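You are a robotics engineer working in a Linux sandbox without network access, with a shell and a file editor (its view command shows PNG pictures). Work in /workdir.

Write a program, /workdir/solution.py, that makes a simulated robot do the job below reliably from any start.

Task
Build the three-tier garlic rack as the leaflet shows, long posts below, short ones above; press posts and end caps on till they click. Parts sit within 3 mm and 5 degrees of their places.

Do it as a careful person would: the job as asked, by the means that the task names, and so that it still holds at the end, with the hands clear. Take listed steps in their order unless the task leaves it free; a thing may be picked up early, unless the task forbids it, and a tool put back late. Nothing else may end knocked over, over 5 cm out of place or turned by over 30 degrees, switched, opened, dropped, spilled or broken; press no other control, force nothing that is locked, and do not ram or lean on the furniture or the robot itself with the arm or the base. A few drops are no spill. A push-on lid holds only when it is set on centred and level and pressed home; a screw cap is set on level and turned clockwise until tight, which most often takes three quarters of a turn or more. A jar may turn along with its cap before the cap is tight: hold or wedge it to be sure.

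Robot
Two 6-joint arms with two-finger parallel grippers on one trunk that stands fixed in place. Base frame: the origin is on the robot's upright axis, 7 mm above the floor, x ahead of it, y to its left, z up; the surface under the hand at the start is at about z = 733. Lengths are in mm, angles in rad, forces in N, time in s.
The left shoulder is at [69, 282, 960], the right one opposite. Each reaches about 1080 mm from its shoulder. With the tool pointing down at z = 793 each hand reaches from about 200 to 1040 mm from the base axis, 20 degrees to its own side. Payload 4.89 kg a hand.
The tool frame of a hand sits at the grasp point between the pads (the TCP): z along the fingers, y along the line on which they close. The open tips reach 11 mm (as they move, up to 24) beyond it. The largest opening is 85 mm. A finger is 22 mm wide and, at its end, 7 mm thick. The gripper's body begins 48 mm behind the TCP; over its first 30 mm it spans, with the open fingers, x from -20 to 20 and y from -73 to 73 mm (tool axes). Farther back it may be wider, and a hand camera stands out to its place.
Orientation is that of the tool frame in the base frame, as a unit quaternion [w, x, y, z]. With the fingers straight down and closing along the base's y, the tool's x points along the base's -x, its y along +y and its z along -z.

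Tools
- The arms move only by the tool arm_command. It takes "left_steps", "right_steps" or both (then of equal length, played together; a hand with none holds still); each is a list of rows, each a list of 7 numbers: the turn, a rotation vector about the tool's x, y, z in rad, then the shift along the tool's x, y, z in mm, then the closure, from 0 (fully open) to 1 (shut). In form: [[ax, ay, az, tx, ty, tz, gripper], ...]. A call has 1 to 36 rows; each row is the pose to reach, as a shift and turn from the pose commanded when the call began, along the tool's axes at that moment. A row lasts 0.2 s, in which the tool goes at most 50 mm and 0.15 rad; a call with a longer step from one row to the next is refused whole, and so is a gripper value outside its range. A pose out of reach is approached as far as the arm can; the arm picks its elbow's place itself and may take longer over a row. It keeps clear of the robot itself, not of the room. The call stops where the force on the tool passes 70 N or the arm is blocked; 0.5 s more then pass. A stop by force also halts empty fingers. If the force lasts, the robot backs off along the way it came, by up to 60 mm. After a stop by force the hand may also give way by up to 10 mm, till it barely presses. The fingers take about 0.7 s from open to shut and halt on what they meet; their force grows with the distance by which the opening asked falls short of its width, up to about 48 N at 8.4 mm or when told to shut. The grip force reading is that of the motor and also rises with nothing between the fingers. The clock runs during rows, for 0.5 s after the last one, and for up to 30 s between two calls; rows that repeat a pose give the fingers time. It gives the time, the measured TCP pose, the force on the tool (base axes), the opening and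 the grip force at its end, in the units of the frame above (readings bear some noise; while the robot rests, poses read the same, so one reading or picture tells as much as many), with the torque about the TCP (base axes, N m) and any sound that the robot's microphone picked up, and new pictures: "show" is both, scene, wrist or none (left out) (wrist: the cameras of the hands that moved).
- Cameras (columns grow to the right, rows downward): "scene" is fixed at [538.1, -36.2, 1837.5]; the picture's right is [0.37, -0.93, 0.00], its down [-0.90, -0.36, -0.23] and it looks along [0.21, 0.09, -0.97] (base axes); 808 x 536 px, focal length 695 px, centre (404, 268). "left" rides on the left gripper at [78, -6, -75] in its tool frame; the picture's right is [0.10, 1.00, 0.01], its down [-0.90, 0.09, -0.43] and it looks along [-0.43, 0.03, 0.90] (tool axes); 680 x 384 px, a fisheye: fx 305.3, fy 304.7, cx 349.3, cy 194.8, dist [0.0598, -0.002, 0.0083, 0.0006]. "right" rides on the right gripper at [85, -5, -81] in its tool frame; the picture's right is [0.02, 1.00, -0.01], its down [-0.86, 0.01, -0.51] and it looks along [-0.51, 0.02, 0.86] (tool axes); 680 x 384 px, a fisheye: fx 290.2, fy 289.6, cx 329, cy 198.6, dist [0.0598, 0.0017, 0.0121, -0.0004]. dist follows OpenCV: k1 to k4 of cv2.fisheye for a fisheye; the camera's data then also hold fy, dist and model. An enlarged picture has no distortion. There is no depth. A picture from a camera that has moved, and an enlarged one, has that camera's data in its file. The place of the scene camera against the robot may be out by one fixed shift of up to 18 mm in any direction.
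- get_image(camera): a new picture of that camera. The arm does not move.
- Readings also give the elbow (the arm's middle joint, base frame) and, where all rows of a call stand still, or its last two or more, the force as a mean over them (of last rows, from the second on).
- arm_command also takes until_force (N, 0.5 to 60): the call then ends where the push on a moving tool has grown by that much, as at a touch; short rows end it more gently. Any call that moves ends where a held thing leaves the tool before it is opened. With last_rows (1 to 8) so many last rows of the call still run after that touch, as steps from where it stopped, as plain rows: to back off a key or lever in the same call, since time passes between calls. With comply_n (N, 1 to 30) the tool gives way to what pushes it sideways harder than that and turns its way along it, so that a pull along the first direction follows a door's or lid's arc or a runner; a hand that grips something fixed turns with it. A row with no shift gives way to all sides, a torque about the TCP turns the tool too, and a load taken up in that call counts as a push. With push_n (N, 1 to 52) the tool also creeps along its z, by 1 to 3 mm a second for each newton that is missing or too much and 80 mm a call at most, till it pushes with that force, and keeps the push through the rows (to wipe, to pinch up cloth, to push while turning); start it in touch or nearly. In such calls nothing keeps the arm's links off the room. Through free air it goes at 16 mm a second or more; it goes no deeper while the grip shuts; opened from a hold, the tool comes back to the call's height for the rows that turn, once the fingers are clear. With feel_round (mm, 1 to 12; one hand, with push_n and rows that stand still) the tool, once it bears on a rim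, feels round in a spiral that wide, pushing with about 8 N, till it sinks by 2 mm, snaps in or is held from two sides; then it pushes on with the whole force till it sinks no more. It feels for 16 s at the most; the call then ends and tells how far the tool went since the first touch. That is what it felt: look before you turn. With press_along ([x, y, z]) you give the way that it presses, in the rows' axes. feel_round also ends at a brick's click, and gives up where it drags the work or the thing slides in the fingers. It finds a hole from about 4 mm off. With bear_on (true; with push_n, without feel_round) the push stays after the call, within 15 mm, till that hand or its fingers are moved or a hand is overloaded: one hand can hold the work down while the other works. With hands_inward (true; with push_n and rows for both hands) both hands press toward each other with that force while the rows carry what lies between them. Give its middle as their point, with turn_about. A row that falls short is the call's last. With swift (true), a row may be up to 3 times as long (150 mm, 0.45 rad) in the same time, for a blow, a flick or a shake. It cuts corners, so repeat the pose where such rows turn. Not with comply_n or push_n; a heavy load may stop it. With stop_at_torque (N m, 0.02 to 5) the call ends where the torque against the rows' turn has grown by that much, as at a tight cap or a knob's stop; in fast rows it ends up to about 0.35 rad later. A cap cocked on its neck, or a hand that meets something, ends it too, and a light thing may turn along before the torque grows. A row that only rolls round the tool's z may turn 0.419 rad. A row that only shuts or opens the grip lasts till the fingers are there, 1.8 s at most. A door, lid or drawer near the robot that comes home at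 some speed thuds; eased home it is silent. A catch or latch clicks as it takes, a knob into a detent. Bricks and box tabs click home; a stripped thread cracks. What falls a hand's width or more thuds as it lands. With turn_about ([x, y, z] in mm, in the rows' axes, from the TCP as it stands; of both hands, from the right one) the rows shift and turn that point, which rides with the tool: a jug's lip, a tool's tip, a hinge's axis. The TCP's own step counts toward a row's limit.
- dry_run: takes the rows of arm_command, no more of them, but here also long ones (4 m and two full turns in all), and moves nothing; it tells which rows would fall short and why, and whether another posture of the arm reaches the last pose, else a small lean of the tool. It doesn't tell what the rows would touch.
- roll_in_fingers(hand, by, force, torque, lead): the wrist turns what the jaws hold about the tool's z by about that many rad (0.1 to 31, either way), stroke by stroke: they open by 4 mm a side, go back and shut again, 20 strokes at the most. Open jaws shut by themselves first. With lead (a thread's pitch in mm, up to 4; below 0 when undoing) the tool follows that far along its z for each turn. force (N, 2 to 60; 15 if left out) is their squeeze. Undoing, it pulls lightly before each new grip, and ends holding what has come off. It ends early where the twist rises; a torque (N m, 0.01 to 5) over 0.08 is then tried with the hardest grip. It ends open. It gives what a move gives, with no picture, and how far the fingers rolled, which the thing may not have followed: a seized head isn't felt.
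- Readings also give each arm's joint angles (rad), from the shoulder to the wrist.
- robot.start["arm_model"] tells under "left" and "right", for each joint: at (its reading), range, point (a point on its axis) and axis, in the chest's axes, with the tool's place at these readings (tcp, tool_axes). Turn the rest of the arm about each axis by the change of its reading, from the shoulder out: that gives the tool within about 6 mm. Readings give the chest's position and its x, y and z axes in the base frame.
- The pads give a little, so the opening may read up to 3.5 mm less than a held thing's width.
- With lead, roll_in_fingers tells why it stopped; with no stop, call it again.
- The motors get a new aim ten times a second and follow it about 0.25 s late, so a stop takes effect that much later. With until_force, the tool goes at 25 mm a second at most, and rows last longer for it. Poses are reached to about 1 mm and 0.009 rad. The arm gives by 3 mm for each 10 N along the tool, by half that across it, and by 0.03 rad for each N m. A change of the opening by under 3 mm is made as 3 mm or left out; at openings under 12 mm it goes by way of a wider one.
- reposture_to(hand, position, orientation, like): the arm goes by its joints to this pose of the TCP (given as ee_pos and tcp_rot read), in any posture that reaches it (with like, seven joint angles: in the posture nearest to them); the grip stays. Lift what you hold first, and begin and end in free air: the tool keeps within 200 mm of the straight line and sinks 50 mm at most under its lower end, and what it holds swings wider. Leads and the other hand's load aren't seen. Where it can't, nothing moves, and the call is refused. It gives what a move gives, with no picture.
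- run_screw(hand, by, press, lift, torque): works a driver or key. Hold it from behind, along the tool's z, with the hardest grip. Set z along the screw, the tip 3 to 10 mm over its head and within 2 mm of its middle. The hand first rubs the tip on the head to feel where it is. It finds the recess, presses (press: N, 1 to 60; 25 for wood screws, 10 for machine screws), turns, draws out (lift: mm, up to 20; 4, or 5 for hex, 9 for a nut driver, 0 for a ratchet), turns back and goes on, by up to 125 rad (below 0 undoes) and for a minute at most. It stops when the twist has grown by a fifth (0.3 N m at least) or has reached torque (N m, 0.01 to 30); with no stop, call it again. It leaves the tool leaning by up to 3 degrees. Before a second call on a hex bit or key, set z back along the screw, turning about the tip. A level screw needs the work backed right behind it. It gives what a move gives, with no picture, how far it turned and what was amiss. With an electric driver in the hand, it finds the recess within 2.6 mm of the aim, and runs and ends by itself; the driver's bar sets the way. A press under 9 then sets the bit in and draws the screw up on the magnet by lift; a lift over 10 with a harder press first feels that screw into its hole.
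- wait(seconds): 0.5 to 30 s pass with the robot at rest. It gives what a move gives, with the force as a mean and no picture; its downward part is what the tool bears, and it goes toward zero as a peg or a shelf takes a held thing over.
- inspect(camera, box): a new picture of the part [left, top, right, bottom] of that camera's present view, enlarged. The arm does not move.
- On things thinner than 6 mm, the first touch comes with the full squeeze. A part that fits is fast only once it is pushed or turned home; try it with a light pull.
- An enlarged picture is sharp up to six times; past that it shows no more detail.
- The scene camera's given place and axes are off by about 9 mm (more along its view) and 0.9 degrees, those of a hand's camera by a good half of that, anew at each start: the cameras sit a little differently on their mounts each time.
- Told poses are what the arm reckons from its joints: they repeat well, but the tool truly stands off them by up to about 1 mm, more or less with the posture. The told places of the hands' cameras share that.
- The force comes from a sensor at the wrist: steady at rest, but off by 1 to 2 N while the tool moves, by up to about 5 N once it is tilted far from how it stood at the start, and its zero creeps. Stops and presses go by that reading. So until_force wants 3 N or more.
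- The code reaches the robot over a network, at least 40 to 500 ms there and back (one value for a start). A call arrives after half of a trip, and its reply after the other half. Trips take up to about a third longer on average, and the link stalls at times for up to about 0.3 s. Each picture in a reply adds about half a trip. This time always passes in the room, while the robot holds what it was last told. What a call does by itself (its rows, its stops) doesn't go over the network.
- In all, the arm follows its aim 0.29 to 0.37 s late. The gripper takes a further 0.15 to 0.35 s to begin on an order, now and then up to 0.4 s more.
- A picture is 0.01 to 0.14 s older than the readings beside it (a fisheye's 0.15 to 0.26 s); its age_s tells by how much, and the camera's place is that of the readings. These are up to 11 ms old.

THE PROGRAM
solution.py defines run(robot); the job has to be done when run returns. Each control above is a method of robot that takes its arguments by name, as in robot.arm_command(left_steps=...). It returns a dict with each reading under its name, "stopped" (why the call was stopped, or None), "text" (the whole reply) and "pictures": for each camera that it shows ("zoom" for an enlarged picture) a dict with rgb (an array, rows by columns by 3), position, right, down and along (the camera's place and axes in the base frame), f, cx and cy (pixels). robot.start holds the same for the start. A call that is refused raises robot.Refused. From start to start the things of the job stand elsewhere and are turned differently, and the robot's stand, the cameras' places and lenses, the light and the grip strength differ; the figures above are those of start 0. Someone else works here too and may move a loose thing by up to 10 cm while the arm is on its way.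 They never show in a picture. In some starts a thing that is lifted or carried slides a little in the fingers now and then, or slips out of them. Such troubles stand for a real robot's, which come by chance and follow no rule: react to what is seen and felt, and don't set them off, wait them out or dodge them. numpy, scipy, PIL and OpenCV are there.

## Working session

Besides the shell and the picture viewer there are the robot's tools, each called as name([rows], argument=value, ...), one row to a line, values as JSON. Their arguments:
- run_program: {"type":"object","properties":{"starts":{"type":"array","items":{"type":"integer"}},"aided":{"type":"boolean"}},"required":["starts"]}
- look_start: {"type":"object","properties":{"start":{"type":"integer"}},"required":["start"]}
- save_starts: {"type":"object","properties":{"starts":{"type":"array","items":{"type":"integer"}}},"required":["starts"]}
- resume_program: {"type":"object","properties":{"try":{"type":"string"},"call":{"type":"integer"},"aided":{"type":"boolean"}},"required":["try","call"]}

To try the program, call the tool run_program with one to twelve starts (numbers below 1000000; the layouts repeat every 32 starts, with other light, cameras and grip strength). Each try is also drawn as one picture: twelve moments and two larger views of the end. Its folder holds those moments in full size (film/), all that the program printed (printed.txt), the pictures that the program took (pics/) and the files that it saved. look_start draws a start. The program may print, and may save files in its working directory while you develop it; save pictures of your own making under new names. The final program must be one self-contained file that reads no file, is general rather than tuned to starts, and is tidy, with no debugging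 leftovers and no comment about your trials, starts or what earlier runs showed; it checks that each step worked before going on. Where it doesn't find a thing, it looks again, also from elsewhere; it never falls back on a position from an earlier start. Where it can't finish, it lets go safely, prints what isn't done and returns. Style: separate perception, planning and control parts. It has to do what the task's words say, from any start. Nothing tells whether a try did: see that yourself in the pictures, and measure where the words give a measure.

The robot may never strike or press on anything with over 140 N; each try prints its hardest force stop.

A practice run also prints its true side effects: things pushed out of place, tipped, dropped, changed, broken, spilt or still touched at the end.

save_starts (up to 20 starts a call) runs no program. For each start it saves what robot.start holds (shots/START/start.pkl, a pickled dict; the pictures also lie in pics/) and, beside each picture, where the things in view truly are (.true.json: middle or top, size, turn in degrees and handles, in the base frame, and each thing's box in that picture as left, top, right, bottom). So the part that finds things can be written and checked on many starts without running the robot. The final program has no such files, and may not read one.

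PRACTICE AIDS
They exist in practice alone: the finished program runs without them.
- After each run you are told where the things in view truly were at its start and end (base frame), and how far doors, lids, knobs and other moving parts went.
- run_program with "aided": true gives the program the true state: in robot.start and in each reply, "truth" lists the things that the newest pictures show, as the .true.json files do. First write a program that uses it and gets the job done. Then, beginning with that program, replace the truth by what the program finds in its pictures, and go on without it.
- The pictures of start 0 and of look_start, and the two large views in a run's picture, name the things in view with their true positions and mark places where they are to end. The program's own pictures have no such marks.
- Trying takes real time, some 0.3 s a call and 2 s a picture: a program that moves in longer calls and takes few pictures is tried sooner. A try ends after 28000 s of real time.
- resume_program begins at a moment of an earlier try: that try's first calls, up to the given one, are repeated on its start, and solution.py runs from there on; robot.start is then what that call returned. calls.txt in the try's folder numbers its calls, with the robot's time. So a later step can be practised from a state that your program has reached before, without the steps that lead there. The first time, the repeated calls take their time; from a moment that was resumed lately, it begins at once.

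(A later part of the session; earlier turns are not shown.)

```bash
cd /workdir && cat src/a_model.py src/b_fit.py
```

```text
"""Builds the three-tier garlic rack shown on the leaflet.

Parts of this file: the model of the things, perception, planning, control and the job itself.
Lengths are in mm, angles in rad and forces in N, all in the base frame unless said otherwise.
"""
from contextlib import suppress
from dataclasses import dataclass
from functools import lru_cache

import cv2
import numpy as np
from scipy.optimize import linear_sum_assignment
from scipy.spatial import ConvexHull
from scipy.spatial.transform import Rotation

# ======================================================================================
# Model: geometry and the shapes of the things
# ======================================================================================

UP = np.array([0.0, 0.0, 1.0])
SIDES = ("left", "right")
COLOURS = ("green", "yellow", "red")
POSTS = ("long post", "short post")
PARTS = (*POSTS, "cap")

# Proportions of the kit at scale 1. The scale itself is measured at every start.
PITCH_X, PITCH_Y = 164.0, 120.0
BOSS_RADIUS, BOSS_HEIGHT = 12.0, 42.0
WALL_HALF, WALL_TOP, FLOOR_TOP = 2.0, 41.3, 4.0
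PEG_RADIUS, PEG_HEIGHT, PEG_TIP_RADIUS, PEG_TIP_HEIGHT = 4.05, 9.9, 2.8, 2.0
POST_RADIUS, LONG_POST, SHORT_POST = 10.05, 85.0, 60.0
CAP_RADIUS, CAP_HEIGHT, CAP_TOP_RADIUS, CAP_SHOULDER = 11.0, 20.8, 7.15, 15.5
SHEET_WIDTH, SHEET_HEIGHT, SHEET_LEAN = 425.0, 308.0, 0.524
SEATED = 4.5  # nearer than this to its place, a thing is over its peg and not on top of it
CORNERS = np.array([[1, 1], [-1, 1], [-1, -1], [1, -1]])
WORK_AREA = np.array([[450.0, -800.0], [1250.0, 800.0]])


def unit(v):
    v = np.asarray(v, float)
    return v / np.maximum(np.linalg.norm(v, axis=-1, keepdims=True), 1e-12)


def turn(vector):
    """Rotation matrix (or matrices) of a rotation vector."""
    return Rotation.from_rotvec(vector).as_matrix()


def turn_vector(matrix):
    return Rotation.from_matrix(matrix).as_rotvec()


def yawed(angle):
    return turn(np.multiply.outer(angle, UP))


def angle_between(a, b):
    return np.arccos(np.clip(np.sum(unit(a) * unit(b), axis=-1), -1.0, 1.0))


def pose_of(position, axes):
    """Homogeneous matrix (or matrices) of a frame."""
    pose = np.zeros(np.broadcast_shapes(np.shape(position)[:-1], np.shape(axes)[:-2]) + (4, 4))
    pose[..., :3, :3], pose[..., :3, 3], pose[..., 3, 3] = axes, position, 1
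    return pose


def shifted(pose, shift):
    return pose_of(pose[..., :3, 3] + shift, pose[..., :3, :3])


def placed(pose, points):
    """Points given in a frame (or in each of several), in the base frame."""
    return points @ np.swapaxes(pose[..., :3, :3], -1, -2) + pose[..., None, :3, 3]


class Shape:
    """A solid of upright cones (x, y, z0, z1, r0, r1) and boxes (low corner, high corner)."""

    def __init__(self, cones=(), boxes=(), lines=()):
        self.cones = np.array(cones, float).reshape(-1, 6)
        self.boxes = np.array(boxes, float).reshape(-1, 2, 3)
        self.lines = np.array(lines, float).reshape(-1, 2, 3)
        extremes = [self.boxes.reshape(-1, 3)]
        for x, y, z0, z1, r, _ in self.cones:
            extremes.append([[x - r, y - r, z0], [x + r, y + r, z1]])
        extremes = np.vstack(extremes)
        self.low, self.high = extremes.min(0), extremes.max(0)
        self.middle = (self.low + self.high) / 2
        self.reach = np.linalg.norm(self.high - self.low) / 2

    def first_hit(self, eye, rays):
        """Multiple of each ray at which it enters the solid; inf where it misses."""
        best = np.full(len(rays), np.inf)
        rays = np.where(np.abs(rays) < 1e-9, 1e-9, rays)
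        if len(self.boxes):
            ends = (self.boxes - eye)[None] / rays[:, None, None, :]
            enter, leave = ends.min(2).max(2), ends.max(2).min(2)
            best = np.where((enter < leave) & (enter > 0), enter, np.inf).min(1)
        if len(self.cones):
            x, y, z0, z1, r0, r1 = self.cones.T
            dx, dy, dz = rays.T[:, :, None]
            ox, oy, slope = eye[0] - x, eye[1] - y, (r1 - r0) / (z1 - z0)
            radius = r0 + slope * (eye[2] - z0)
            a = dx * dx + dy * dy - (slope * dz) ** 2 + 1e-12
            b = ox * dx + oy * dy - radius * slope * dz
            square = b * b - a * (ox * ox + oy * oy - radius * radius)
            for sign, z, r in ((-1, z0, r0), (1, z1, r1)):
                side = (sign * np.sqrt(np.abs(square)) - b) / a
                height = eye[2] + side * dz
                side = np.where((square > 0) & (height > z0) & (height < z1) & (side > 0), side, np.inf)
                end = (z - eye[2]) / dz
                end = np.where(((ox + end * dx) ** 2 + (oy + end * dy) ** 2 < r * r) & (end > 0), end, np.inf)
                best = np.minimum(best, np.minimum(side, end).min(1))
        return best

    def distance(self, points):
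        """Distance of points from the solid, negative inside it."""
        best = np.full(len(points), np.inf)
        for low, high in self.boxes:
            gap = np.maximum(low - points, points - high)
            best = np.minimum(best, np.linalg.norm(np.maximum(gap, 0), axis=1) + np.minimum(gap.max(1), 0))
        for x, y, z0, z1, r, _ in self.cones:
            across = np.hypot(points[:, 0] - x, points[:, 1] - y) - r
            along = np.maximum(z0 - points[:, 2], points[:, 2] - z1)
            outside = np.hypot(np.maximum(across, 0), np.maximum(along, 0))
            best = np.minimum(best, outside + np.minimum(np.maximum(across, along), 0))
        return best

    def edges(self, eye):
        """Points on rims and outlines, their tangents and, on the rims of end faces, their radius vectors."""
        rows = []
        for x, y, z0, z1, r0, r1 in self.cones:
            angles = np.linspace(0, 2 * np.pi, 32 if r0 > 6 else 12, endpoint=False)
            out = np.column_stack([np.cos(angles), np.sin(angles), 0 * angles])
            covered = np.any((np.abs(self.cones[:, 2] - z1) < 0.01) & (np.abs(self.cones[:, 4] - r1) < 0.01))
            rows.append(np.hstack([[x, y, z1] + r1 * out, np.cross(UP, out), r1 * out * (not covered)]))
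            if z0 == 0:
                rows.append(np.hstack([[x, y, z0] + r0 * out, np.cross(UP, out), r0 * out]))
            radius = r0 + (r1 - r0) * (eye[2] - z0) / (z1 - z0)
            span = np.hypot(eye[0] - x, eye[1] - y)
            if span > abs(radius):
                for sign in (-1, 1):
                    angle = np.arctan2(eye[1] - y, eye[0] - x) + sign * np.arccos(radius / span)
                    way = np.array([np.cos(angle), np.sin(angle), 0])
                    rows.append(self._along([x, y, z0] + r0 * way, [x, y, z1] + r1 * way, 3.3))
        rows += [self._along(a, b, 5.3) for a, b in self.lines]
        rows = np.vstack(rows)
        return rows[:, :3], rows[:, 3:6], rows[:, 6:]

    @staticmethod
    def _along(a, b, step):
        count = int(np.linalg.norm(b - a) / step) + 1
        points = a + np.outer((np.arange(count) + 0.5) / count, b - a)
        return np.hstack([points, np.tile(unit(b - a), (count, 1)), 0 * points])


def pegged(x, y, radius, height):
    """Cones of a cylinder with a peg on top."""
    neck = height + PEG_HEIGHT - PEG_TIP_HEIGHT
    return [(x, y, 0, height, radius, radius), (x, y, height, neck, PEG_RADIUS, PEG_RADIUS),
            (x, y, neck, height + PEG_HEIGHT, PEG_RADIUS, PEG_TIP_RADIUS)]


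def basket_shape():
    half = np.array([PITCH_X, PITCH_Y]) / 2
    cones = [cone for corner in CORNERS * half for cone in pegged(*corner, BOSS_RADIUS, BOSS_HEIGHT)]
    boxes, lines = [([*-half, 0], [*half, FLOOR_TOP])], []
    for out in np.array([[1, 0], [-1, 0], [0, 1], [0, -1]]):
        along = np.abs(out[::-1])
        outer, inner = out * (half + WALL_HALF), out * (half - WALL_HALF)
        ends = np.array([[*(outer + along * half), WALL_TOP], [*(inner - along * half), 0]])
        boxes.append((ends.min(0), ends.max(0)))
        free = along * (half - BOSS_RADIUS)
        lines += [([*(outer - free), z], [*(outer + free), z]) for z in (0, WALL_TOP)]
    return Shape(cones, boxes, lines)


@lru_cache(None)
def shape_of(kind):
    if kind == "basket":
        return basket_shape()
    if kind == "cap":
        return Shape([(0, 0, 0, CAP_SHOULDER, CAP_RADIUS, CAP_RADIUS),
                      (0, 0, CAP_SHOULDER, CAP_HEIGHT, CAP_RADIUS, CAP_TOP_RADIUS)])
    if kind == "leaflet":  # the room that the sheet and its prop take up
        return Shape(boxes=[([-6, -SHEET_WIDTH / 2 - 6, -10], [200, SHEET_WIDTH / 2 + 30, SHEET_HEIGHT + 15])])
    if kind == "sheet":
        rim = [[0, y * SHEET_WIDTH / 2, (z + 1) * SHEET_HEIGHT / 2] for y, z in CORNERS]
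        return Shape(boxes=[(rim[2], np.add(rim[0], [0.5, 0, 0]))], lines=[(rim[i - 1], rim[i]) for i in range(4)])
    return Shape(pegged(0, 0, POST_RADIUS, LONG_POST if kind == "long post" else SHORT_POST))


@lru_cache(None)
def finger_shape(opening, margin):
    """What the fingers hide from the hand's camera, in the tool frame."""
    half, drop = opening / 2, finger_drop(opening)
    blocks = [([-11, half, -27 + drop], [11, half + 8, 11 + drop]),
              ([-11, half + 6, -27 + drop], [11, half + 15, -6 + drop]),
              ([-18, half, -47 + drop], [18, half + 33, -25 + drop]),
              ([-20, half / 2, -90], [20, 73, -40 + drop]),
              ([-36, 0, -90], [36, 73, -60])]
    boxes = []
    for block in np.array(blocks):
        for ends in (block, block * [1, -1, 1]):
            boxes.append((ends.min(0) - margin, ends.max(0) + margin))
    return Shape(boxes=boxes)


def finger_drop(opening):
    """How much farther the fingers reach at this opening than when fully open."""
    return np.sqrt(57.5 ** 2 - (opening / 2 - 5.7) ** 2) - 44.3


class Thing:
    """A shape with a pose. The origin of a part is the middle of its foot, and its z is its axis."""

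    def __init__(self, kind, position, axes=None, scale=1.0, colour="white", shape=None):
        self.kind, self.colour, self.scale = kind, colour, scale
        self.position = np.array(position, float)
        self.axes = np.eye(3) if axes is None else np.array(axes, float)
        self.shape = shape or shape_of(kind)
        self.shaded = False  # in the hand's shadow, a thing may be darker as well as brighter than what is behind it

    @property
    def name(self):
        return f"{self.colour} basket" if self.kind == "basket" else self.kind

    @property
    def pose(self):
        return pose_of(self.position, self.axes)

    @pose.setter
    def pose(self, pose):
        self.position, self.axes = pose[:3, 3].copy(), pose[:3, :3].copy()

    @property
    def upright(self):
        return self.axis[2] > 0.9

    @property
    def lying(self):
        return abs(self.axis[2]) <= 0.9

    @property
    def middle(self):
        return self.to_world(self.shape.middle)

    @property
    def axis(self):
        return self.axes[:, 2]

    @property
    def reach(self):
        return self.scale * self.shape.reach

    @property
    def radius(self):
        return self.scale * self.shape.cones[0, 4]

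    @property
    def length(self):
        return self.scale * self.shape.high[2]

    @property
    def body_height(self):
        """Height of the cylinder that the fingers can hold and that the next part sits on."""
        return self.scale * self.shape.cones[0, 3]

    def copy(self, move=np.eye(4), shaded=False):
        twin = Thing(self.kind, self.position, self.axes, self.scale, self.colour, self.shape)
        twin.pose, twin.shaded = move @ self.pose, shaded
        return twin

    def to_world(self, points):
        return self.position + self.scale * np.asarray(points) @ self.axes.T

    def to_own(self, points):
        return (np.asarray(points) - self.position) @ self.axes / self.scale

    def first_hit(self, eye, points):
        """Share of the way from the eye to each point at which this thing is met."""
        rays, toward = points - eye, self.middle - eye
        near = toward @ toward - (unit(rays) @ toward) ** 2 < self.reach ** 2
        hits = np.full(len(rays), np.inf)
        if near.any():
            hits[near] = self.shape.first_hit(self.to_own(eye), rays[near] @ self.axes / self.scale)
        return hits

    def distance(self, points):
        return self.scale * self.shape.distance(self.to_own(points))

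    def balls(self):
        """Centres and radii of balls that roughly fill the thing."""
        if self.kind == "basket":
            centres = [(x, y, BOSS_RADIUS) for x in np.linspace(-0.5, 0.5, 9) * PITCH_X
                       for y in np.linspace(-0.5, 0.5, 7) * PITCH_Y]
        else:
            radius = self.radius / self.scale
            centres = np.outer(np.linspace(radius, self.shape.high[2] - radius, 6), UP)
        return self.to_world(centres), np.full(len(centres), self.radius)

    def surroundings(self, margin):
        """Corners of a box round the thing, with a margin to the sides."""
        margins = margin * np.where(np.abs(self.axes[2]) > 0.9, 0.15, 1) + 5
        half = (self.shape.high - self.shape.low) / 2 + margins / self.scale
        return self.to_world(self.shape.middle + half * [(x, y, z) for x, y in CORNERS for z in (-1, 1)])

    def move_onto(self, goal):
        """The least motion that lays this thing on the goal, given its symmetry."""
        if self.kind == "basket":
            flip = np.sign(self.axes[:, 0] @ goal.axes[:, 0])
            axes = goal.axes * [flip, flip, 1]
        else:
            axes = turn(unit(np.cross(self.axis, goal.axis)) * angle_between(self.axis, goal.axis)) @ self.axes
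        return pose_of(goal.position, axes) @ np.linalg.inv(self.pose)

    def gap_to(self, goal):
        """How far the thing is from lying on the goal, where it is farthest."""
        points = self.surroundings(0)
        return np.linalg.norm(placed(self.move_onto(goal), points) - points, axis=1).max()


class Balls:
    """A body made of balls, as which the robot's links hide things and stand in the way."""

    def __init__(self, centres, radii):
        self.centres, self.radii = centres, radii
        self.middle = centres.mean(0)
        self.reach = np.max(np.linalg.norm(centres - self.middle, axis=1) + radii)

    def first_hit(self, eye, points):
        length = np.linalg.norm(points - eye, axis=1, keepdims=True)
        along = (points - eye) / length @ (self.centres - eye).T
        met = (np.sum((self.centres - eye) ** 2, axis=1) - along ** 2 < self.radii ** 2) & (along > 0)
        return np.where(met, along / length, np.inf).min(1)

    def distance(self, points):
        return (np.linalg.norm(points[:, None] - self.centres, axis=2) - self.radii).min(1)


class Rack:
    """The places of the leaflet's rack on a site, step by step, and which of them are filled."""

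    def __init__(self, site, order):
        self.steps, self.built = [], []
        foot = site.position
        for colour, kind in zip(order, PARTS):
            basket = Thing("basket", foot, site.axes, site.scale, colour)
            parts = [Thing(kind, basket.to_world([*corner, BOSS_HEIGHT]), site.axes, site.scale)
< truncated lines 351-421 >
...nd grow a thing, as standard deviations.
ON_TABLE = np.array([30, 30, 1e-3, 1e-6, 1e-6, 0.3, 1e-7])
ANY_SIZE = np.array([30, 30, 1e-3, 1e-6, 1e-6, 0.3, 0.1])
NUDGED = np.array([1.0, 1.0, 0.7, 0.003, 0.003, 0.008, 1e-7])
SLID = np.array([10, 0.5, 10, 0.005, 0.2, 0.005, 1e-7])  # between the pads, in the tool's axes
FREE = np.array([15, 15, 15, 0.2, 0.2, 0.2, 1e-7])


class View:
    """An undistorted picture with the pose of its camera; the columns of axes are right, down and along."""

    def __init__(self, camera, picture, correction, blockers=()):
        self.camera, self.blockers = camera, list(blockers)
        self.rgb = np.asarray(picture["rgb"], np.float32)
        self.size = np.array(self.rgb.shape[1::-1])
        self.f = picture["f"]
        self.centre = np.array([picture["cx"], picture["cy"]]) - 0.5
        self.eye = np.array(picture["position"], float)
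        self.axes = turn(turn_vector(np.column_stack([picture[k] for k in ("right", "down", "along")])))
        self.shift(correction)
        self._channels = {}
        self._balance()

    def _balance(self):
        """Makes the prevailing grey neutral."""
        pixels = self.rgb[::6, ::6].reshape(-1, 3)
        grey = pixels[(pixels.min(1) > 0.72 * pixels.max(1)) & (pixels.min(1) > 45) & (pixels.max(1) < 245)]
        if len(grey) > 100:
            self.rgb = self.rgb / np.median(grey / grey.mean(1, keepdims=True), axis=0)

    def shift(self, step):
        """Shifts and turns the camera along and about its own axes."""
        self.eye = self.eye + self.axes @ step[:3]
        self.axes = self.axes @ turn(step[3:])

    def project(self, points):
        local = (np.asarray(points) - self.eye) @ self.axes
        return self.centre + self.f * local[..., :2] / np.maximum(local[..., 2:], 1e-3)

    def rays(self, pixels):
        flat = (np.asarray(pixels, float) - self.centre) / self.f
        return np.concatenate([flat, np.ones_like(flat[..., :1])], axis=-1) @ self.axes.T

    def on_level(self, pixels, z):
        rays = self.rays(pixels)
        return self.eye + rays * (z - self.eye[2]) / np.minimum(rays[..., 2:], -1e-3)

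    def frames(self, pixels, border=3):
        return np.all((pixels > border) & (pixels < self.size - 1 - border), axis=-1)

    def pixels_per_mm(self, point):
        return self.f / max((point - self.eye) @ self.axes[:, 2], 30.0)

    def may_overlap(self, thing, other):
        a, b = thing.middle - self.eye, other.middle - self.eye
        far_a, far_b = np.sqrt(a @ a), np.sqrt(b @ b)
        return a @ b > far_a * far_b * np.cos(min(1.5 * (thing.reach / far_a + other.reach / far_b), np.pi))

    def may_show(self, thing):
        return self.frames(self.project(thing.middle), -2 * thing.reach * self.pixels_per_mm(thing.middle))

    def hidden(self, points, things):
        """Which points lie behind one of the things or behind the robot."""
        hidden = np.zeros(len(points), bool)
        for thing in [*things, *self.blockers]:
            hidden |= thing.first_hit(self.eye, points) < 0.998
        return hidden

    def mask(self, colour):
        hsv = cv2.cvtColor(cv2.GaussianBlur(self.rgb, (0, 0), 0.8), cv2.COLOR_RGB2HSV)
        middle, spread, saturation = HUES[colour]
        off_hue = np.abs((hsv[..., 0] - middle + 180) % 360 - 180)
        return ((off_hue < spread) & (hsv[..., 1] > saturation) & (hsv[..., 2] > 22)).astype(np.uint8)

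    def channel(self, colour, slot=0):
        """A picture in which things of this colour are bright; with a slot width, their filled silhouette."""
        if (colour, slot) not in self._channels:
            if colour is None:
                image = self.rgb
            elif colour == "white":
                image = self.rgb.min(2)
            elif slot:
                disc = cv2.getStructuringElement(cv2.MORPH_ELLIPSE, (slot, slot))
                image = 100 * cv2.morphologyEx(self.mask(colour), cv2.MORPH_CLOSE, disc).astype(np.float32)
            else:
                image = self.rgb @ np.float32(TINTS[colour])
            self._channels[colour, slot] = cv2.GaussianBlur(image, (0, 0), 0.8)
        return self._channels[colour, slot]


def sample(image, pixels):
    """Values of a picture at an array (rows, columns, 2) of places."""
    pixels = np.asarray(pixels, np.float32)
    return cv2.remap(image, pixels[..., 0], pixels[..., 1], cv2.INTER_LINEAR, borderMode=cv2.BORDER_REPLICATE)


class Outline:
    """The edges of a thing that a view should show: points, their pixels and the way to the darker side."""

    def __init__(self, thing, view, others=()):
        self.thing, self.view = thing, view
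        eye = thing.to_own(view.eye)
        points, tangents, spokes = thing.shape.edges(eye)
        rays = points - eye
        across = unit(np.cross(tangents, rays))
        hit, plus, minus = np.split(
            thing.shape.first_hit(eye, np.vstack([rays, rays + 0.25 * across, rays - 0.25 * across])), 3)
        sign = np.isinf(plus).astype(float) - np.isinf(minus)
        if thing.shaded or (thing.colour == "white" and thing.axis[2] > 0.7):
            lit = (unit(rays)[:, 2] < -0.25) & (np.linalg.norm(spokes, axis=1) > PEG_RADIUS)
            rim = (sign == 0) & (thing.shaded | lit)
            sign[rim] = np.sign(np.sum(across * spokes, axis=1))[rim]
        keep = (sign != 0) & ((1 - hit) * np.linalg.norm(rays, axis=1) < 1.0)
        self.possible = max(keep.sum(), 1)
        world, across = thing.to_world(points), (across * sign[:, None]) @ thing.axes.T
        keep &= view.frames(view.project(world))
        others = [other for other in others if other is not thing and view.may_overlap(thing, other)]
        keep[keep] = ~view.hidden(world[keep], others)
        for other in others:
            if other.colour == thing.colour:
                keep[keep] = np.isinf(other.first_hit(view.eye, world[keep] + across[keep]))
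        self.flank = ((np.abs(tangents[:, 2]) > 0.99) & (points[:, 2] < thing.shape.high[2] - PEG_HEIGHT))[keep]
        self.points = world[keep]
        self.pixels = view.project(self.points)
        along = unit(view.project(self.points + 0.1 * tangents[keep] @ thing.axes.T) - self.pixels)
        normals = along[:, ::-1] * [1, -1]
        outward = view.project(self.points + 0.1 * across[keep]) - self.pixels
        self.normals = normals * np.sign(np.sum(normals * outward, axis=1, keepdims=True))
        self.zoom = view.pixels_per_mm(self.points.mean(0) if keep.any() else thing.middle)

    def __len__(self):
        return len(self.points)

    def _image(self, rough):
        slot = 4 * int(min(self.zoom, 5) * 2.5) + 5 if rough and self.thing.kind == "basket" else 0
        return self.view.channel(None if self.thing.shaded else self.thing.colour, slot)

    def _contrast(self, inside, outside):
        return np.linalg.norm(inside - outside, axis=-1) / 1.5 if self.thing.shaded else inside - outside

    def matches(self, places, gap):
        """How well (up to 1) the outline lies on edges when it is put at each row of pixels."""
        image, gap = self._image(True), max(1.5, gap) * self.normals
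        return np.clip(self._contrast(sample(image, places - gap), sample(image, places + gap)) / 30, -0.3, 1).mean(1)

    def best_shift(self, reach_mm):
        """The shift in pixels that lays the outline on the picture's edges best, and how well (0 to 1)."""
        step = max(1.0, reach_mm * self.zoom / 14)
        grid = np.arange(-np.ceil(reach_mm * self.zoom / step), np.ceil(reach_mm * self.zoom / step) + 1) * step
        shifts = np.stack(np.meshgrid(grid, grid), -1).reshape(-1, 2)
        scores = self.matches(self.pixels + shifts[:, None], step)
        best = np.argmax(scores - 0.05 * np.linalg.norm(shifts, axis=1) / grid[-1])
        return shifts[best], scores[best]

    def offsets(self, reach, shift=(0, 0), rough=False):
        """How far along its normal each point's edge lies, in pixels, and how distinct it is (0 to 1)."""
        start = self.normals @ np.asarray(shift, float)
        steps = np.arange(-np.ceil(reach) - 1.5, np.ceil(reach) + 1.6, 0.5)
        places = (self.pixels + shift)[:, None] + steps[:, None] * self.normals[:, None]
        beside = (self.normals[:, ::-1] * [1, -1])[:, None] * np.clip(0.3 * self.zoom, 0.7, 2.0)
        profile = sum(sample(self._image(rough), places + k * beside) for k in (-1, 0, 1)) / 3
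        fall = self._contrast(profile[:, :-4], profile[:, 4:])
        before, here, after, steps = fall[:, :-2], fall[:, 1:-1], fall[:, 2:], steps[3:-3]
        peaks = np.where((here >= before) & (here > after), here, 0)
        pick = np.arange(len(self)), np.argmax(peaks / (1 + (steps / reach) ** 2), axis=1)
        bend = np.minimum(before[pick] - 2 * here[pick] + after[pick], -1e-6)
        fine = np.clip(0.25 * (before[pick] - after[pick]) / bend, -0.25, 0.25)
        return start + steps[pick[1]] + fine, np.clip((peaks[pick] - 2.5) / 10, 0, 1)

    def support(self):
        """Share of the outline that lies on an edge of the picture; ends tell more than flanks do."""
        if len(self) < 8:
            return 0.0
        near = max(1.0, 0.5 * self.zoom)
        offsets, distinct = self.offsets(near + 1)
        return np.average((np.abs(offsets) < near) * np.minimum(3 * distinct, 1), weights=1 - 0.7 * self.flank)

    def gradients(self):
        """How each point's pixel moves along its normal as the point moves in space."""
        local = (self.points - self.view.eye) @ self.view.axes
        depth = local[:, 2:]
        inward = -np.sum(self.normals * local[:, :2], axis=1, keepdims=True) / depth
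        return (self.view.f / depth * np.hstack([self.normals, inward])) @ self.view.axes.T


class Adjustment:
    """Least-squares fit of the poses of things to the edges in views.

    The freedom holds along and about the axes. With rigid, the things move as one with the first of
    them. With calibrate, the cameras' mounts, the table's height and the kit's scale are fitted too.
    """

    def __init__(self, things, views, freedom, others=(), rigid=False, calibrate=False, axes=np.eye(3)):
        self.things, self.views, self.calibrate, self.axes = things, views, calibrate, axes
        self.others = [*things, *(other for other in others if other not in things)]
        self.leader = {thing: things[0] if rigid else thing for thing in things}
        spreads = {leader: freedom for leader in self.leader.values()}
        if calibrate:
            spreads["world"] = [20, 0.1]
            for view in views:
                fixed = view.camera == "scene"
                spreads[view] = [0.01] * 3 + [1e-5] * 3 if fixed else [0.35] * 3 + [0.0008] * 3
                spreads[view.camera] = [15] * 3 + [0.015] * 3 if fixed else [4] * 3 + [0.008] * 3
        ends = np.cumsum([len(spread) for spread in spreads.values()])
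        self.slots = {key: np.arange(end - len(spreads[key]), end) for key, end in zip(spreads, ends)}
        self.spread = np.concatenate(list(spreads.values()))
        self.total = np.zeros(len(self.spread))

    def change(self, key):
        return self.total[self.slots[key]]

    def run(self, search_mm):
        """Fits from coarse to fine, beginning with a search of this width round the present poses."""
        if search_mm > 0:
            self.step(3.0, search_mm, True)
        if search_mm > 4:
            self.step(3.0, search_mm / 3, True)
            self.step(2.0, 0, True)
        for reach_mm in (1.5, 1.0, 0.6):
            self.step(reach_mm, 0, False)
        return self

    def step(self, reach_mm, search_mm, rough):
        normal, right = np.zeros((len(self.total),) * 2), np.zeros(len(self.total))
        blocks = [self._block(thing, view, reach_mm, search_mm, rough)
                  for view in self.views for thing in self.things if view.may_show(thing)]
        blocks = [block for block in blocks if block]
        step = np.zeros(len(self.total))
        for widen in (1e3, 3, 1.5, 1, 1):
            normal[:], right[:] = np.diag(self.spread ** -2.0), -self.total / self.spread ** 2
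            for slots, jacobian, offsets, weights, tolerance in blocks:
                misfit = (offsets - jacobian @ step[slots]) / (tolerance * widen)
                weighted = jacobian.T * (weights / (1 + misfit ** 2) ** 2)
                normal[np.ix_(slots, slots)] += weighted @ jacobian
                right[slots] += weighted @ offsets
            step = self.spread * np.linalg.solve(normal * np.outer(self.spread, self.spread), right * self.spread)
        self._apply(step)

    def _block(self, thing, view, reach_mm, search_mm, rough):
        outline = Outline(thing, view, self.others)
        if len(outline) < max(12, 0.1 * outline.possible):
            return None
        shift = outline.best_shift(search_mm)[0] if search_mm else (0, 0)
        reach = max(reach_mm * outline.zoom, 1.2 + reach_mm)
        offsets, distinct = outline.offsets(reach, shift, rough)
        slope = outline.gradients()
        leader = self.leader[thing]
        growth = np.sum(slope * (outline.points - thing.position), axis=1, keepdims=True)
        keys = [leader]
        columns = [slope @ self.axes, np.cross(outline.points - leader.middle, slope) @ self.axes, growth]
        if self.calibrate:
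            camera = -np.hstack([slope @ view.axes, np.cross(outline.points - view.eye, slope) @ view.axes])
            keys += ["world", view, view.camera]
            columns += [slope[:, 2:], growth, camera, camera]
        weights = distinct / max(1.0, 0.3 * outline.zoom) ** 2
        return np.concatenate([self.slots[key] for key in keys]), np.hstack(columns), offsets, weights, 0.5 * reach

    def _apply(self, step):
        self.total += step
        pivots = {thing: leader.middle for thing, leader in self.leader.items()}
        for thing, pivot in pivots.items():
            move = step[self.slots[self.leader[thing]]]
            spin = turn(self.axes @ move[3:6])
            thing.axes = spin @ thing.axes
            thing.position = pivot + self.axes @ move[:3] + spin @ (thing.position - pivot)
            thing.scale *= 1 + move[6]
            if self.calibrate:
                rise, growth = step[self.slots["world"]]
                thing.position = thing.position + rise * UP
                thing.scale *= 1 + growth
        if self.calibrate:
            for view in self.views:
                view.shift(step[self.slots[view]] + step[self.slots[view.camera]])


def support(thing, views, others=()):
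    """Share of a thing's visible outline that the views bear out, and how many whole outlines they show."""
    outlines = [Outline(thing, view, others) for view in views]
    shown = np.array([len(outline) / outline.possible * (len(outline) >= 8) for outline in outlines])
    return shown @ [outline.support() for outline in outlines] / max(shown.sum(), 1e-6), shown.sum()
```

```bash
cd /workdir && sed -n 345,413p src/a_model.py; sed -n 1,12p src/b_fit.py; cat src/c_find.py
```

```text
    def __init__(self, site, order):
        self.steps, self.built = [], []
        foot = site.position
        for colour, kind in zip(order, PARTS):
            basket = Thing("basket", foot, site.axes, site.scale, colour)
            parts = [Thing(kind, basket.to_world([*corner, BOSS_HEIGHT]), site.axes, site.scale)
                     for corner in CORNERS * [PITCH_X / 2, PITCH_Y / 2]]
            self.steps += [[basket], parts]
            foot = foot + (basket.body_height + parts[0].body_height) * UP
        self.base = self.steps[0][0]
        self.places = [place for step in self.steps for place in step]

    def open_places(self):
        """The empty places of the first step that isn't done."""
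        steps = ([place for place in step if place not in self.built] for step in self.steps)
        return next((step for step in steps if step), [])

    def step_of(self, thing):
        return next(step for step in self.steps if step[0].name == thing.name)

    def built_before(self, thing):
        """What stands of the rack when this thing's turn comes."""
        earlier = self.places[:self.places.index(self.step_of(thing)[0])]
        return earlier + [place for place in self.built if place not in earlier]

    def top(self):
        """The highest basket that is built in, and the parts on it."""
        return self.built[max(i for i, place in enumerate(self.built) if place.kind == "basket"):]

    def follow(self, place, seen):
        """Shifts the rack and turns it about the upright so that one of its baskets is where it is seen."""
        way = place.move_onto(seen)[:3, 0]
        spin = yawed(np.arctan2(way[1], way[0]))
        move = pose_of(seen.position - spin @ place.position, spin)
        for member in self.places:
            member.pose = move @ member.pose


@dataclass
class World:
    """What is known of the table and the things on it."""
    ground: float
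    scale: float
    loose: list
    leaflet: Thing = None
    order: list = None
    outline: np.ndarray = None
    rack: Rack = None

    @property
    def things(self):
        return [*self.loose, *(self.rack.built if self.rack else []), *([self.leaflet] if self.leaflet else [])]

    @property
    def middle(self):
        """The point on the table round which the things lie."""
        if self.rack:
            return self.rack.base.position
        places = sorted((thing.position for thing in self.loose if thing.kind == "basket"), key=lambda place: place[1])
        return min(places[1:-1] or places, key=lambda place: abs(place[1]), default=[*WORK_AREA.mean(0), self.ground])

    def basket(self, colour):
        """The loose basket of this colour, or None."""
        return next((thing for thing in self.loose if thing.colour == colour), None)

    def inset(self, points):
        """How far points lie inside the part of the table that is known to bear things."""
        return -(points[..., :2] @ self.outline[:, :2].T + self.outline[:, 2]).max(-1)

# ======================================================================================
# Perception: pictures, and fitting the shapes to their edges
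# ======================================================================================

HUES = {"green": (135, 32, 0.36), "yellow": (46, 17, 0.55), "red": (0, 22, 0.6)}  # middle, spread, saturation
TINTS = {"green": (-0.8, 1.0, -0.2), "yellow": (0.2, 0.8, -1.0), "red": (0.9, -1.0, -0.2)}

# How far a fit may shift (x, y, z), turn (about them) and grow a thing, as standard deviations.
ON_TABLE = np.array([30, 30, 1e-3, 1e-6, 1e-6, 0.3, 1e-7])
ANY_SIZE = np.array([30, 30, 1e-3, 1e-6, 1e-6, 0.3, 0.1])
NUDGED = np.array([1.0, 1.0, 0.7, 0.003, 0.003, 0.008, 1e-7])
SLID = np.array([10, 0.5, 10, 0.005, 0.2, 0.005, 1e-7])  # between the pads, in the tool's axes
# ======================================================================================
# Perception: finding baskets, posts, caps and the leaflet
# ======================================================================================


def level_grid(area, z, step):
    """Points (rows, columns, 3) that cover a level rectangle."""
    x, y = np.meshgrid(*(np.arange(low, high, step) for low, high in np.transpose(area)), indexing="ij")
    return np.dstack([x, y, np.full(x.shape, z)])


def peaks_of(scores, least, spacing, most):
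    """Indices of the highest local peaks of a map."""
    scores, found = scores.copy(), []
    while len(found) < most and scores.max() > least:
        row, column = np.unravel_index(np.argmax(scores), scores.shape)
        found.append((row, column))
        cv2.circle(scores, (int(column), int(row)), spacing, -1, -1)
    return found


def slide_to_edges(thing, view, reach_mm, others=()):
    """Slides a thing along its level to where its outline matches the view best; returns how well."""
    outline = Outline(thing, view, others)
    if len(outline) < 12:
        return 0.0
    shift, score = outline.best_shift(reach_mm)
    thing.position += view.on_level(view.project(thing.middle) + shift, thing.middle[2]) - thing.middle
    return score * min(1.0, 2 * len(outline) / outline.possible)


def basket_guesses(view, colour, z, scales, others=()):
    """Rough poses of an upright basket at height z, the likeliest first."""
    grid = level_grid(WORK_AREA, z + 20, 6)
    pixels = view.project(grid)
    seen = sample(view.mask(colour).astype(np.float32), pixels) * view.frames(pixels)
    scores = cv2.GaussianBlur(seen, (0, 0), 7) - 1.3 * cv2.GaussianBlur(seen, (0, 0), 22)
    guesses = []
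    for peak in peaks_of(scores, 0.1, 25, 3):
        tries = [Thing("basket", [*grid[peak][:2], z], yawed(yaw), scale, colour)
                 for yaw in np.radians(np.arange(0, 180, 7.5)) for scale in scales]
        matches = [slide_to_edges(basket, view, 40, others) for basket in tries]
        guesses.append((max(matches) + scores[peak], tries[np.argmax(matches)]))
    return [basket for _, basket in sorted(guesses, key=lambda guess: -guess[0])]


def first_baskets(views, z):
    """The baskets, each from one view that shows much of it, while the kit's scale is still unknown."""
    found, merits, scales = {}, dict.fromkeys(COLOURS, 0.3), (0.93, 1.0, 1.07)
    for view in views:
        for colour in COLOURS:
            for basket in basket_guesses(view, colour, z, scales) if merits[colour] < 0.7 else ():
                Adjustment([basket], [view], ANY_SIZE).run(8)
                borne, shown = support(basket, [view])
                if borne > 0.55 and borne * shown > merits[colour] and 0.8 < basket.scale < 1.25:
                    found[colour], merits[colour] = basket, borne * shown
                if merits[colour] >= 0.7:
                    scales = (basket.scale,)
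                    break
    return list(found.values())


def find_basket(views, colour, heights, scale, others):
    """A basket that stands, level or nearly so, at one of the heights."""
    best, best_support = None, 0.6
    for z in heights:
        for view in views:
            for guess in basket_guesses(view, colour, z, (scale,), others)[:1]:
                for freedom, bonus in ((ON_TABLE, 0.1), (FREE, 0.0)):
                    basket = guess.copy()
                    Adjustment([basket], views, freedom, others).run(15).run(4)
                    borne, shown = support(basket, views, others)
                    if borne + bonus > best_support and shown > 0.6:
                        best, best_support = basket, borne + bonus
                    if best_support > 0.92:
                        return best
    return best


def table_brightness(view):
    """Brightness of each pixel against that of the table round it."""
    light, peak = view.channel("white"), view.rgb.max(2)
    grey = (light > 0.8 * peak) & (light > 40)
    middle = np.zeros_like(grey)
    middle[grey.shape[0] // 6:-grey.shape[0] // 4, grey.shape[1] // 6:-grey.shape[1] // 6] = True
    level = np.median(light[grey & middle]) if (grey & middle).any() else 100.0
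    table = (grey & (light > 0.72 * level) & (light < 1.25 * level)).astype(np.float32)
    small = [cv2.GaussianBlur(cv2.resize(image, None, fx=0.125, fy=0.125, interpolation=cv2.INTER_AREA), (0, 0), 4)
             for image in (light * table, table)]
    return light / cv2.resize((small[0] + 0.02 * level) / (small[1] + 0.02), tuple(map(int, view.size)))


def whiteness(view, ground, others):
    """How white each pixel is (0 to 1); negative where the leaflet or the robot leaves that open."""
    pixels = np.dstack(np.meshgrid(*(np.arange(1.5, size, 4) for size in view.size)))
    paper = [other for other in others if other.kind == "leaflet"]
    covered = view.hidden(view.on_level(pixels, ground).reshape(-1, 3), paper).reshape(pixels.shape[:2])
    covered = cv2.resize(covered.astype(np.float32), tuple(map(int, view.size))) > 0
    return np.where(covered, -1, np.clip((table_brightness(view) - 1.15) / 0.25, 0, 1)).astype(np.float32)


def white_map(views, whites, grid, others):
    """For each point of the grid, how well the views agree that it is white (0 to 1)."""
    pixels = [view.project(grid) for view in views]
    votes = np.array([sample(white, places) for white, places in zip(whites, pixels)])
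    valid = np.array([view.frames(places) for view, places in zip(views, pixels)]) & (votes >= 0)
    votes *= valid
    likely = votes.sum(0) > 0.9
    for view, sees in zip(views, valid):
        sees[likely] &= ~view.hidden(grid[likely], others)
    return (likely * (votes * valid).sum(0) / np.maximum(valid.sum(0), 2)).astype(np.float32)


def lying_part(kind, middle, heading, ground, scale):
    """A post or cap on its side, its top toward the heading."""
    part = Thing(kind, [0, 0, 0], yawed(heading) @ turn([0, np.pi / 2, 0]), scale)
    part.position = np.array([*middle[:2], ground + part.radius]) - part.middle
    return part


def cap_postures(middle, ground, scale):
    """A cap upright, upside down and on its side with any heading."""
    return [Thing("cap", [*middle[:2], ground], scale=scale),
            Thing("cap", [*middle[:2], ground + CAP_HEIGHT * scale], turn([np.pi, 0, 0]), scale),
            *(lying_part("cap", middle, heading, ground, scale) for heading in np.radians(np.arange(0, 360, 30)))]


def low_part_guesses(agreement, grid, peak, ground, scale):
    """Caps in any posture and lying posts that could make the low white blob at the peak."""
    _, labels = cv2.connectedComponents((agreement > 0.75 * agreement[peak]).astype(np.uint8))
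    blob = grid[labels == labels[peak]]
    blob = blob[np.linalg.norm(blob - grid[peak], axis=1) < 90]
    way = np.linalg.svd(blob - blob.mean(0), full_matrices=False)[2][0]
    along = (blob - blob.mean(0)) @ way
    if np.ptp(along) <= 32:
        return cap_postures(grid[peak], ground, scale)
    middle, heading = blob.mean(0) + way * (along.max() + along.min()) / 2, np.arctan2(way[1], way[0])
    posts = [lying_part(kind, middle + shift * way, heading + flip, ground, scale)
             for shift in (0, -7, 7, -14, 14) for kind in POSTS for flip in (0, np.pi)]
    return posts + cap_postures(grid[peak], ground, scale)


def part_guesses(views, whites, area, ground, scale, others, least):
    """Groups of rival guesses, one group for each spot where the views agree on a white top."""
    for height in (LONG_POST, SHORT_POST, CAP_HEIGHT - 3):
        grid = level_grid(area, ground + height * scale, 2.5)
        agreement = cv2.GaussianBlur(white_map(views, whites, grid, others), (0, 0), 1.4)
        for peak in peaks_of(agreement, least, 7, 30):
            if any(other.distance(grid[peak][None])[0] < 5 for other in others):
                continue
            if height > CAP_HEIGHT:
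                yield [Thing(kind, [*grid[peak][:2], ground], scale=scale) for kind in POSTS]
            else:
                yield low_part_guesses(agreement, grid, peak, ground, scale)


def find_parts(views, ground, scale, wanted, others, area=WORK_AREA):
    """Posts and caps on a level; wanted tells how many of each kind. Clear finds come first and hide what is behind."""
    whites = [whiteness(view, ground, others) for view in views]
    others, found = list(others), []
    for least_agreement, least_support in ((0.7, 0.68), (0.45, 0.55)):
        if all(sum(part.kind == kind for _, part in found) >= count for kind, count in wanted.items()):
            break
        for rivals in part_guesses(views, whites, area, ground, scale, others, least_agreement):
            best, best_support = None, least_support
            for part in rivals:
                Adjustment([part], views, ON_TABLE, others).run(3)
                borne, shown = support(part, views, others)
                apart = all(other.distance(part.middle[None])[0] > 4 for other in others)
                if borne > best_support and shown > 1.2 and apart:
                    best, best_support = part, borne
                if best and best_support > (0.72 if best.kind == "cap" and best.upright else 0.88):
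                    break
            if best:
                others.append(best)
                found.append((best_support, best))
    ranked = [part for _, part in sorted(found, key=lambda find: -find[0])]
    return [part for kind, count in wanted.items() for part in [p for p in ranked if p.kind == kind][:count]]


def sheet_guesses(view, z):
    """Leaflets whose lower edge is a long straight border of a bright patch."""
    paper = cv2.morphologyEx((table_brightness(view) > 1.22).astype(np.uint8), cv2.MORPH_CLOSE, np.ones((5, 5)))
    for contour in cv2.findContours(paper, cv2.RETR_EXTERNAL, cv2.CHAIN_APPROX_NONE)[0]:
        if cv2.contourArea(contour) < 3000:
            continue
        corners = view.on_level(cv2.approxPolyDP(contour, 4, True)[:, 0], z)
        for a, b in zip(corners, np.roll(corners, -1, axis=0)):
            way = unit(b - a)
            if 170 < np.linalg.norm(b - a) < 1.2 * SHEET_WIDTH:
                axes = yawed(np.arctan2(way[0], -way[1])) @ turn([0, SHEET_LEAN, 0])
                for foot in (a + way * SHEET_WIDTH / 2, b - way * SHEET_WIDTH / 2):
                    if (view.eye - foot) @ axes[:, 0] < 0:
                        yield Thing("sheet", foot, axes)


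def panel_colours(view, sheet, row, column):
    """For each colour, its share of a panel of the leaflet and how far down the panel it lies."""
    across, down = np.meshgrid(np.linspace(0.05, 0.95, 50), np.linspace(0.03, 0.97, 60))
    points = np.dstack([0 * across, (0.48 - 0.24 * (column + across)) * SHEET_WIDTH,
                        (0.885 - 0.425 * (row + down)) * SHEET_HEIGHT])
    pixels = view.project(sheet.to_world(points))
    panel = sample(view.rgb, pixels)
    hsv = cv2.cvtColor(np.float32(panel / np.percentile(panel, 85, axis=(0, 1))), cv2.COLOR_RGB2HSV)
    result = {}
    for colour, (middle, spread, _) in HUES.items():
        inked = (np.abs((hsv[..., 0] - middle + 180) % 360 - 180) < spread) & (hsv[..., 1] > 0.3) & view.frames(pixels)
        result[colour] = inked.mean(), np.median(down[inked]) if inked.any() else 0.0
    return result


def read_leaflet(view, z, others):
    """The leaflet and the baskets' colours from the bottom up, or None.

    The order is that of the drawing of the finished rack; the view from above has to agree with it.
    """
    best, best_support = None, 0.35
    for sheet in sheet_guesses(view, z):
        Adjustment([sheet], [view], ON_TABLE, others).run(12)
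        sizing = Adjustment([sheet], [view], ANY_SIZE, others)
        for reach_mm in (25, 12, 6, 3):
            sizing.step(reach_mm, 0, False)
        finished, from_above = panel_colours(view, sheet, 1, 2), panel_colours(view, sheet, 1, 3)
        order = sorted(COLOURS, key=lambda colour: -finished[colour][1])
        legible = all(finished[colour][0] > 0.025 for colour in COLOURS)
        agreed = from_above[order[2]][0] > 0.12 + 2 * sum(from_above[colour][0] for colour in order[:2])
        if legible and agreed:
            outline = Outline(sheet, view, others)
            match = outline.best_shift(15)[1] if len(outline) > 20 else 0.0
            if match > best_support:
                stand = Thing("leaflet", sheet.position, sheet.axes, sheet.scale)
                best, best_support = (stand, order), match
    return best
```

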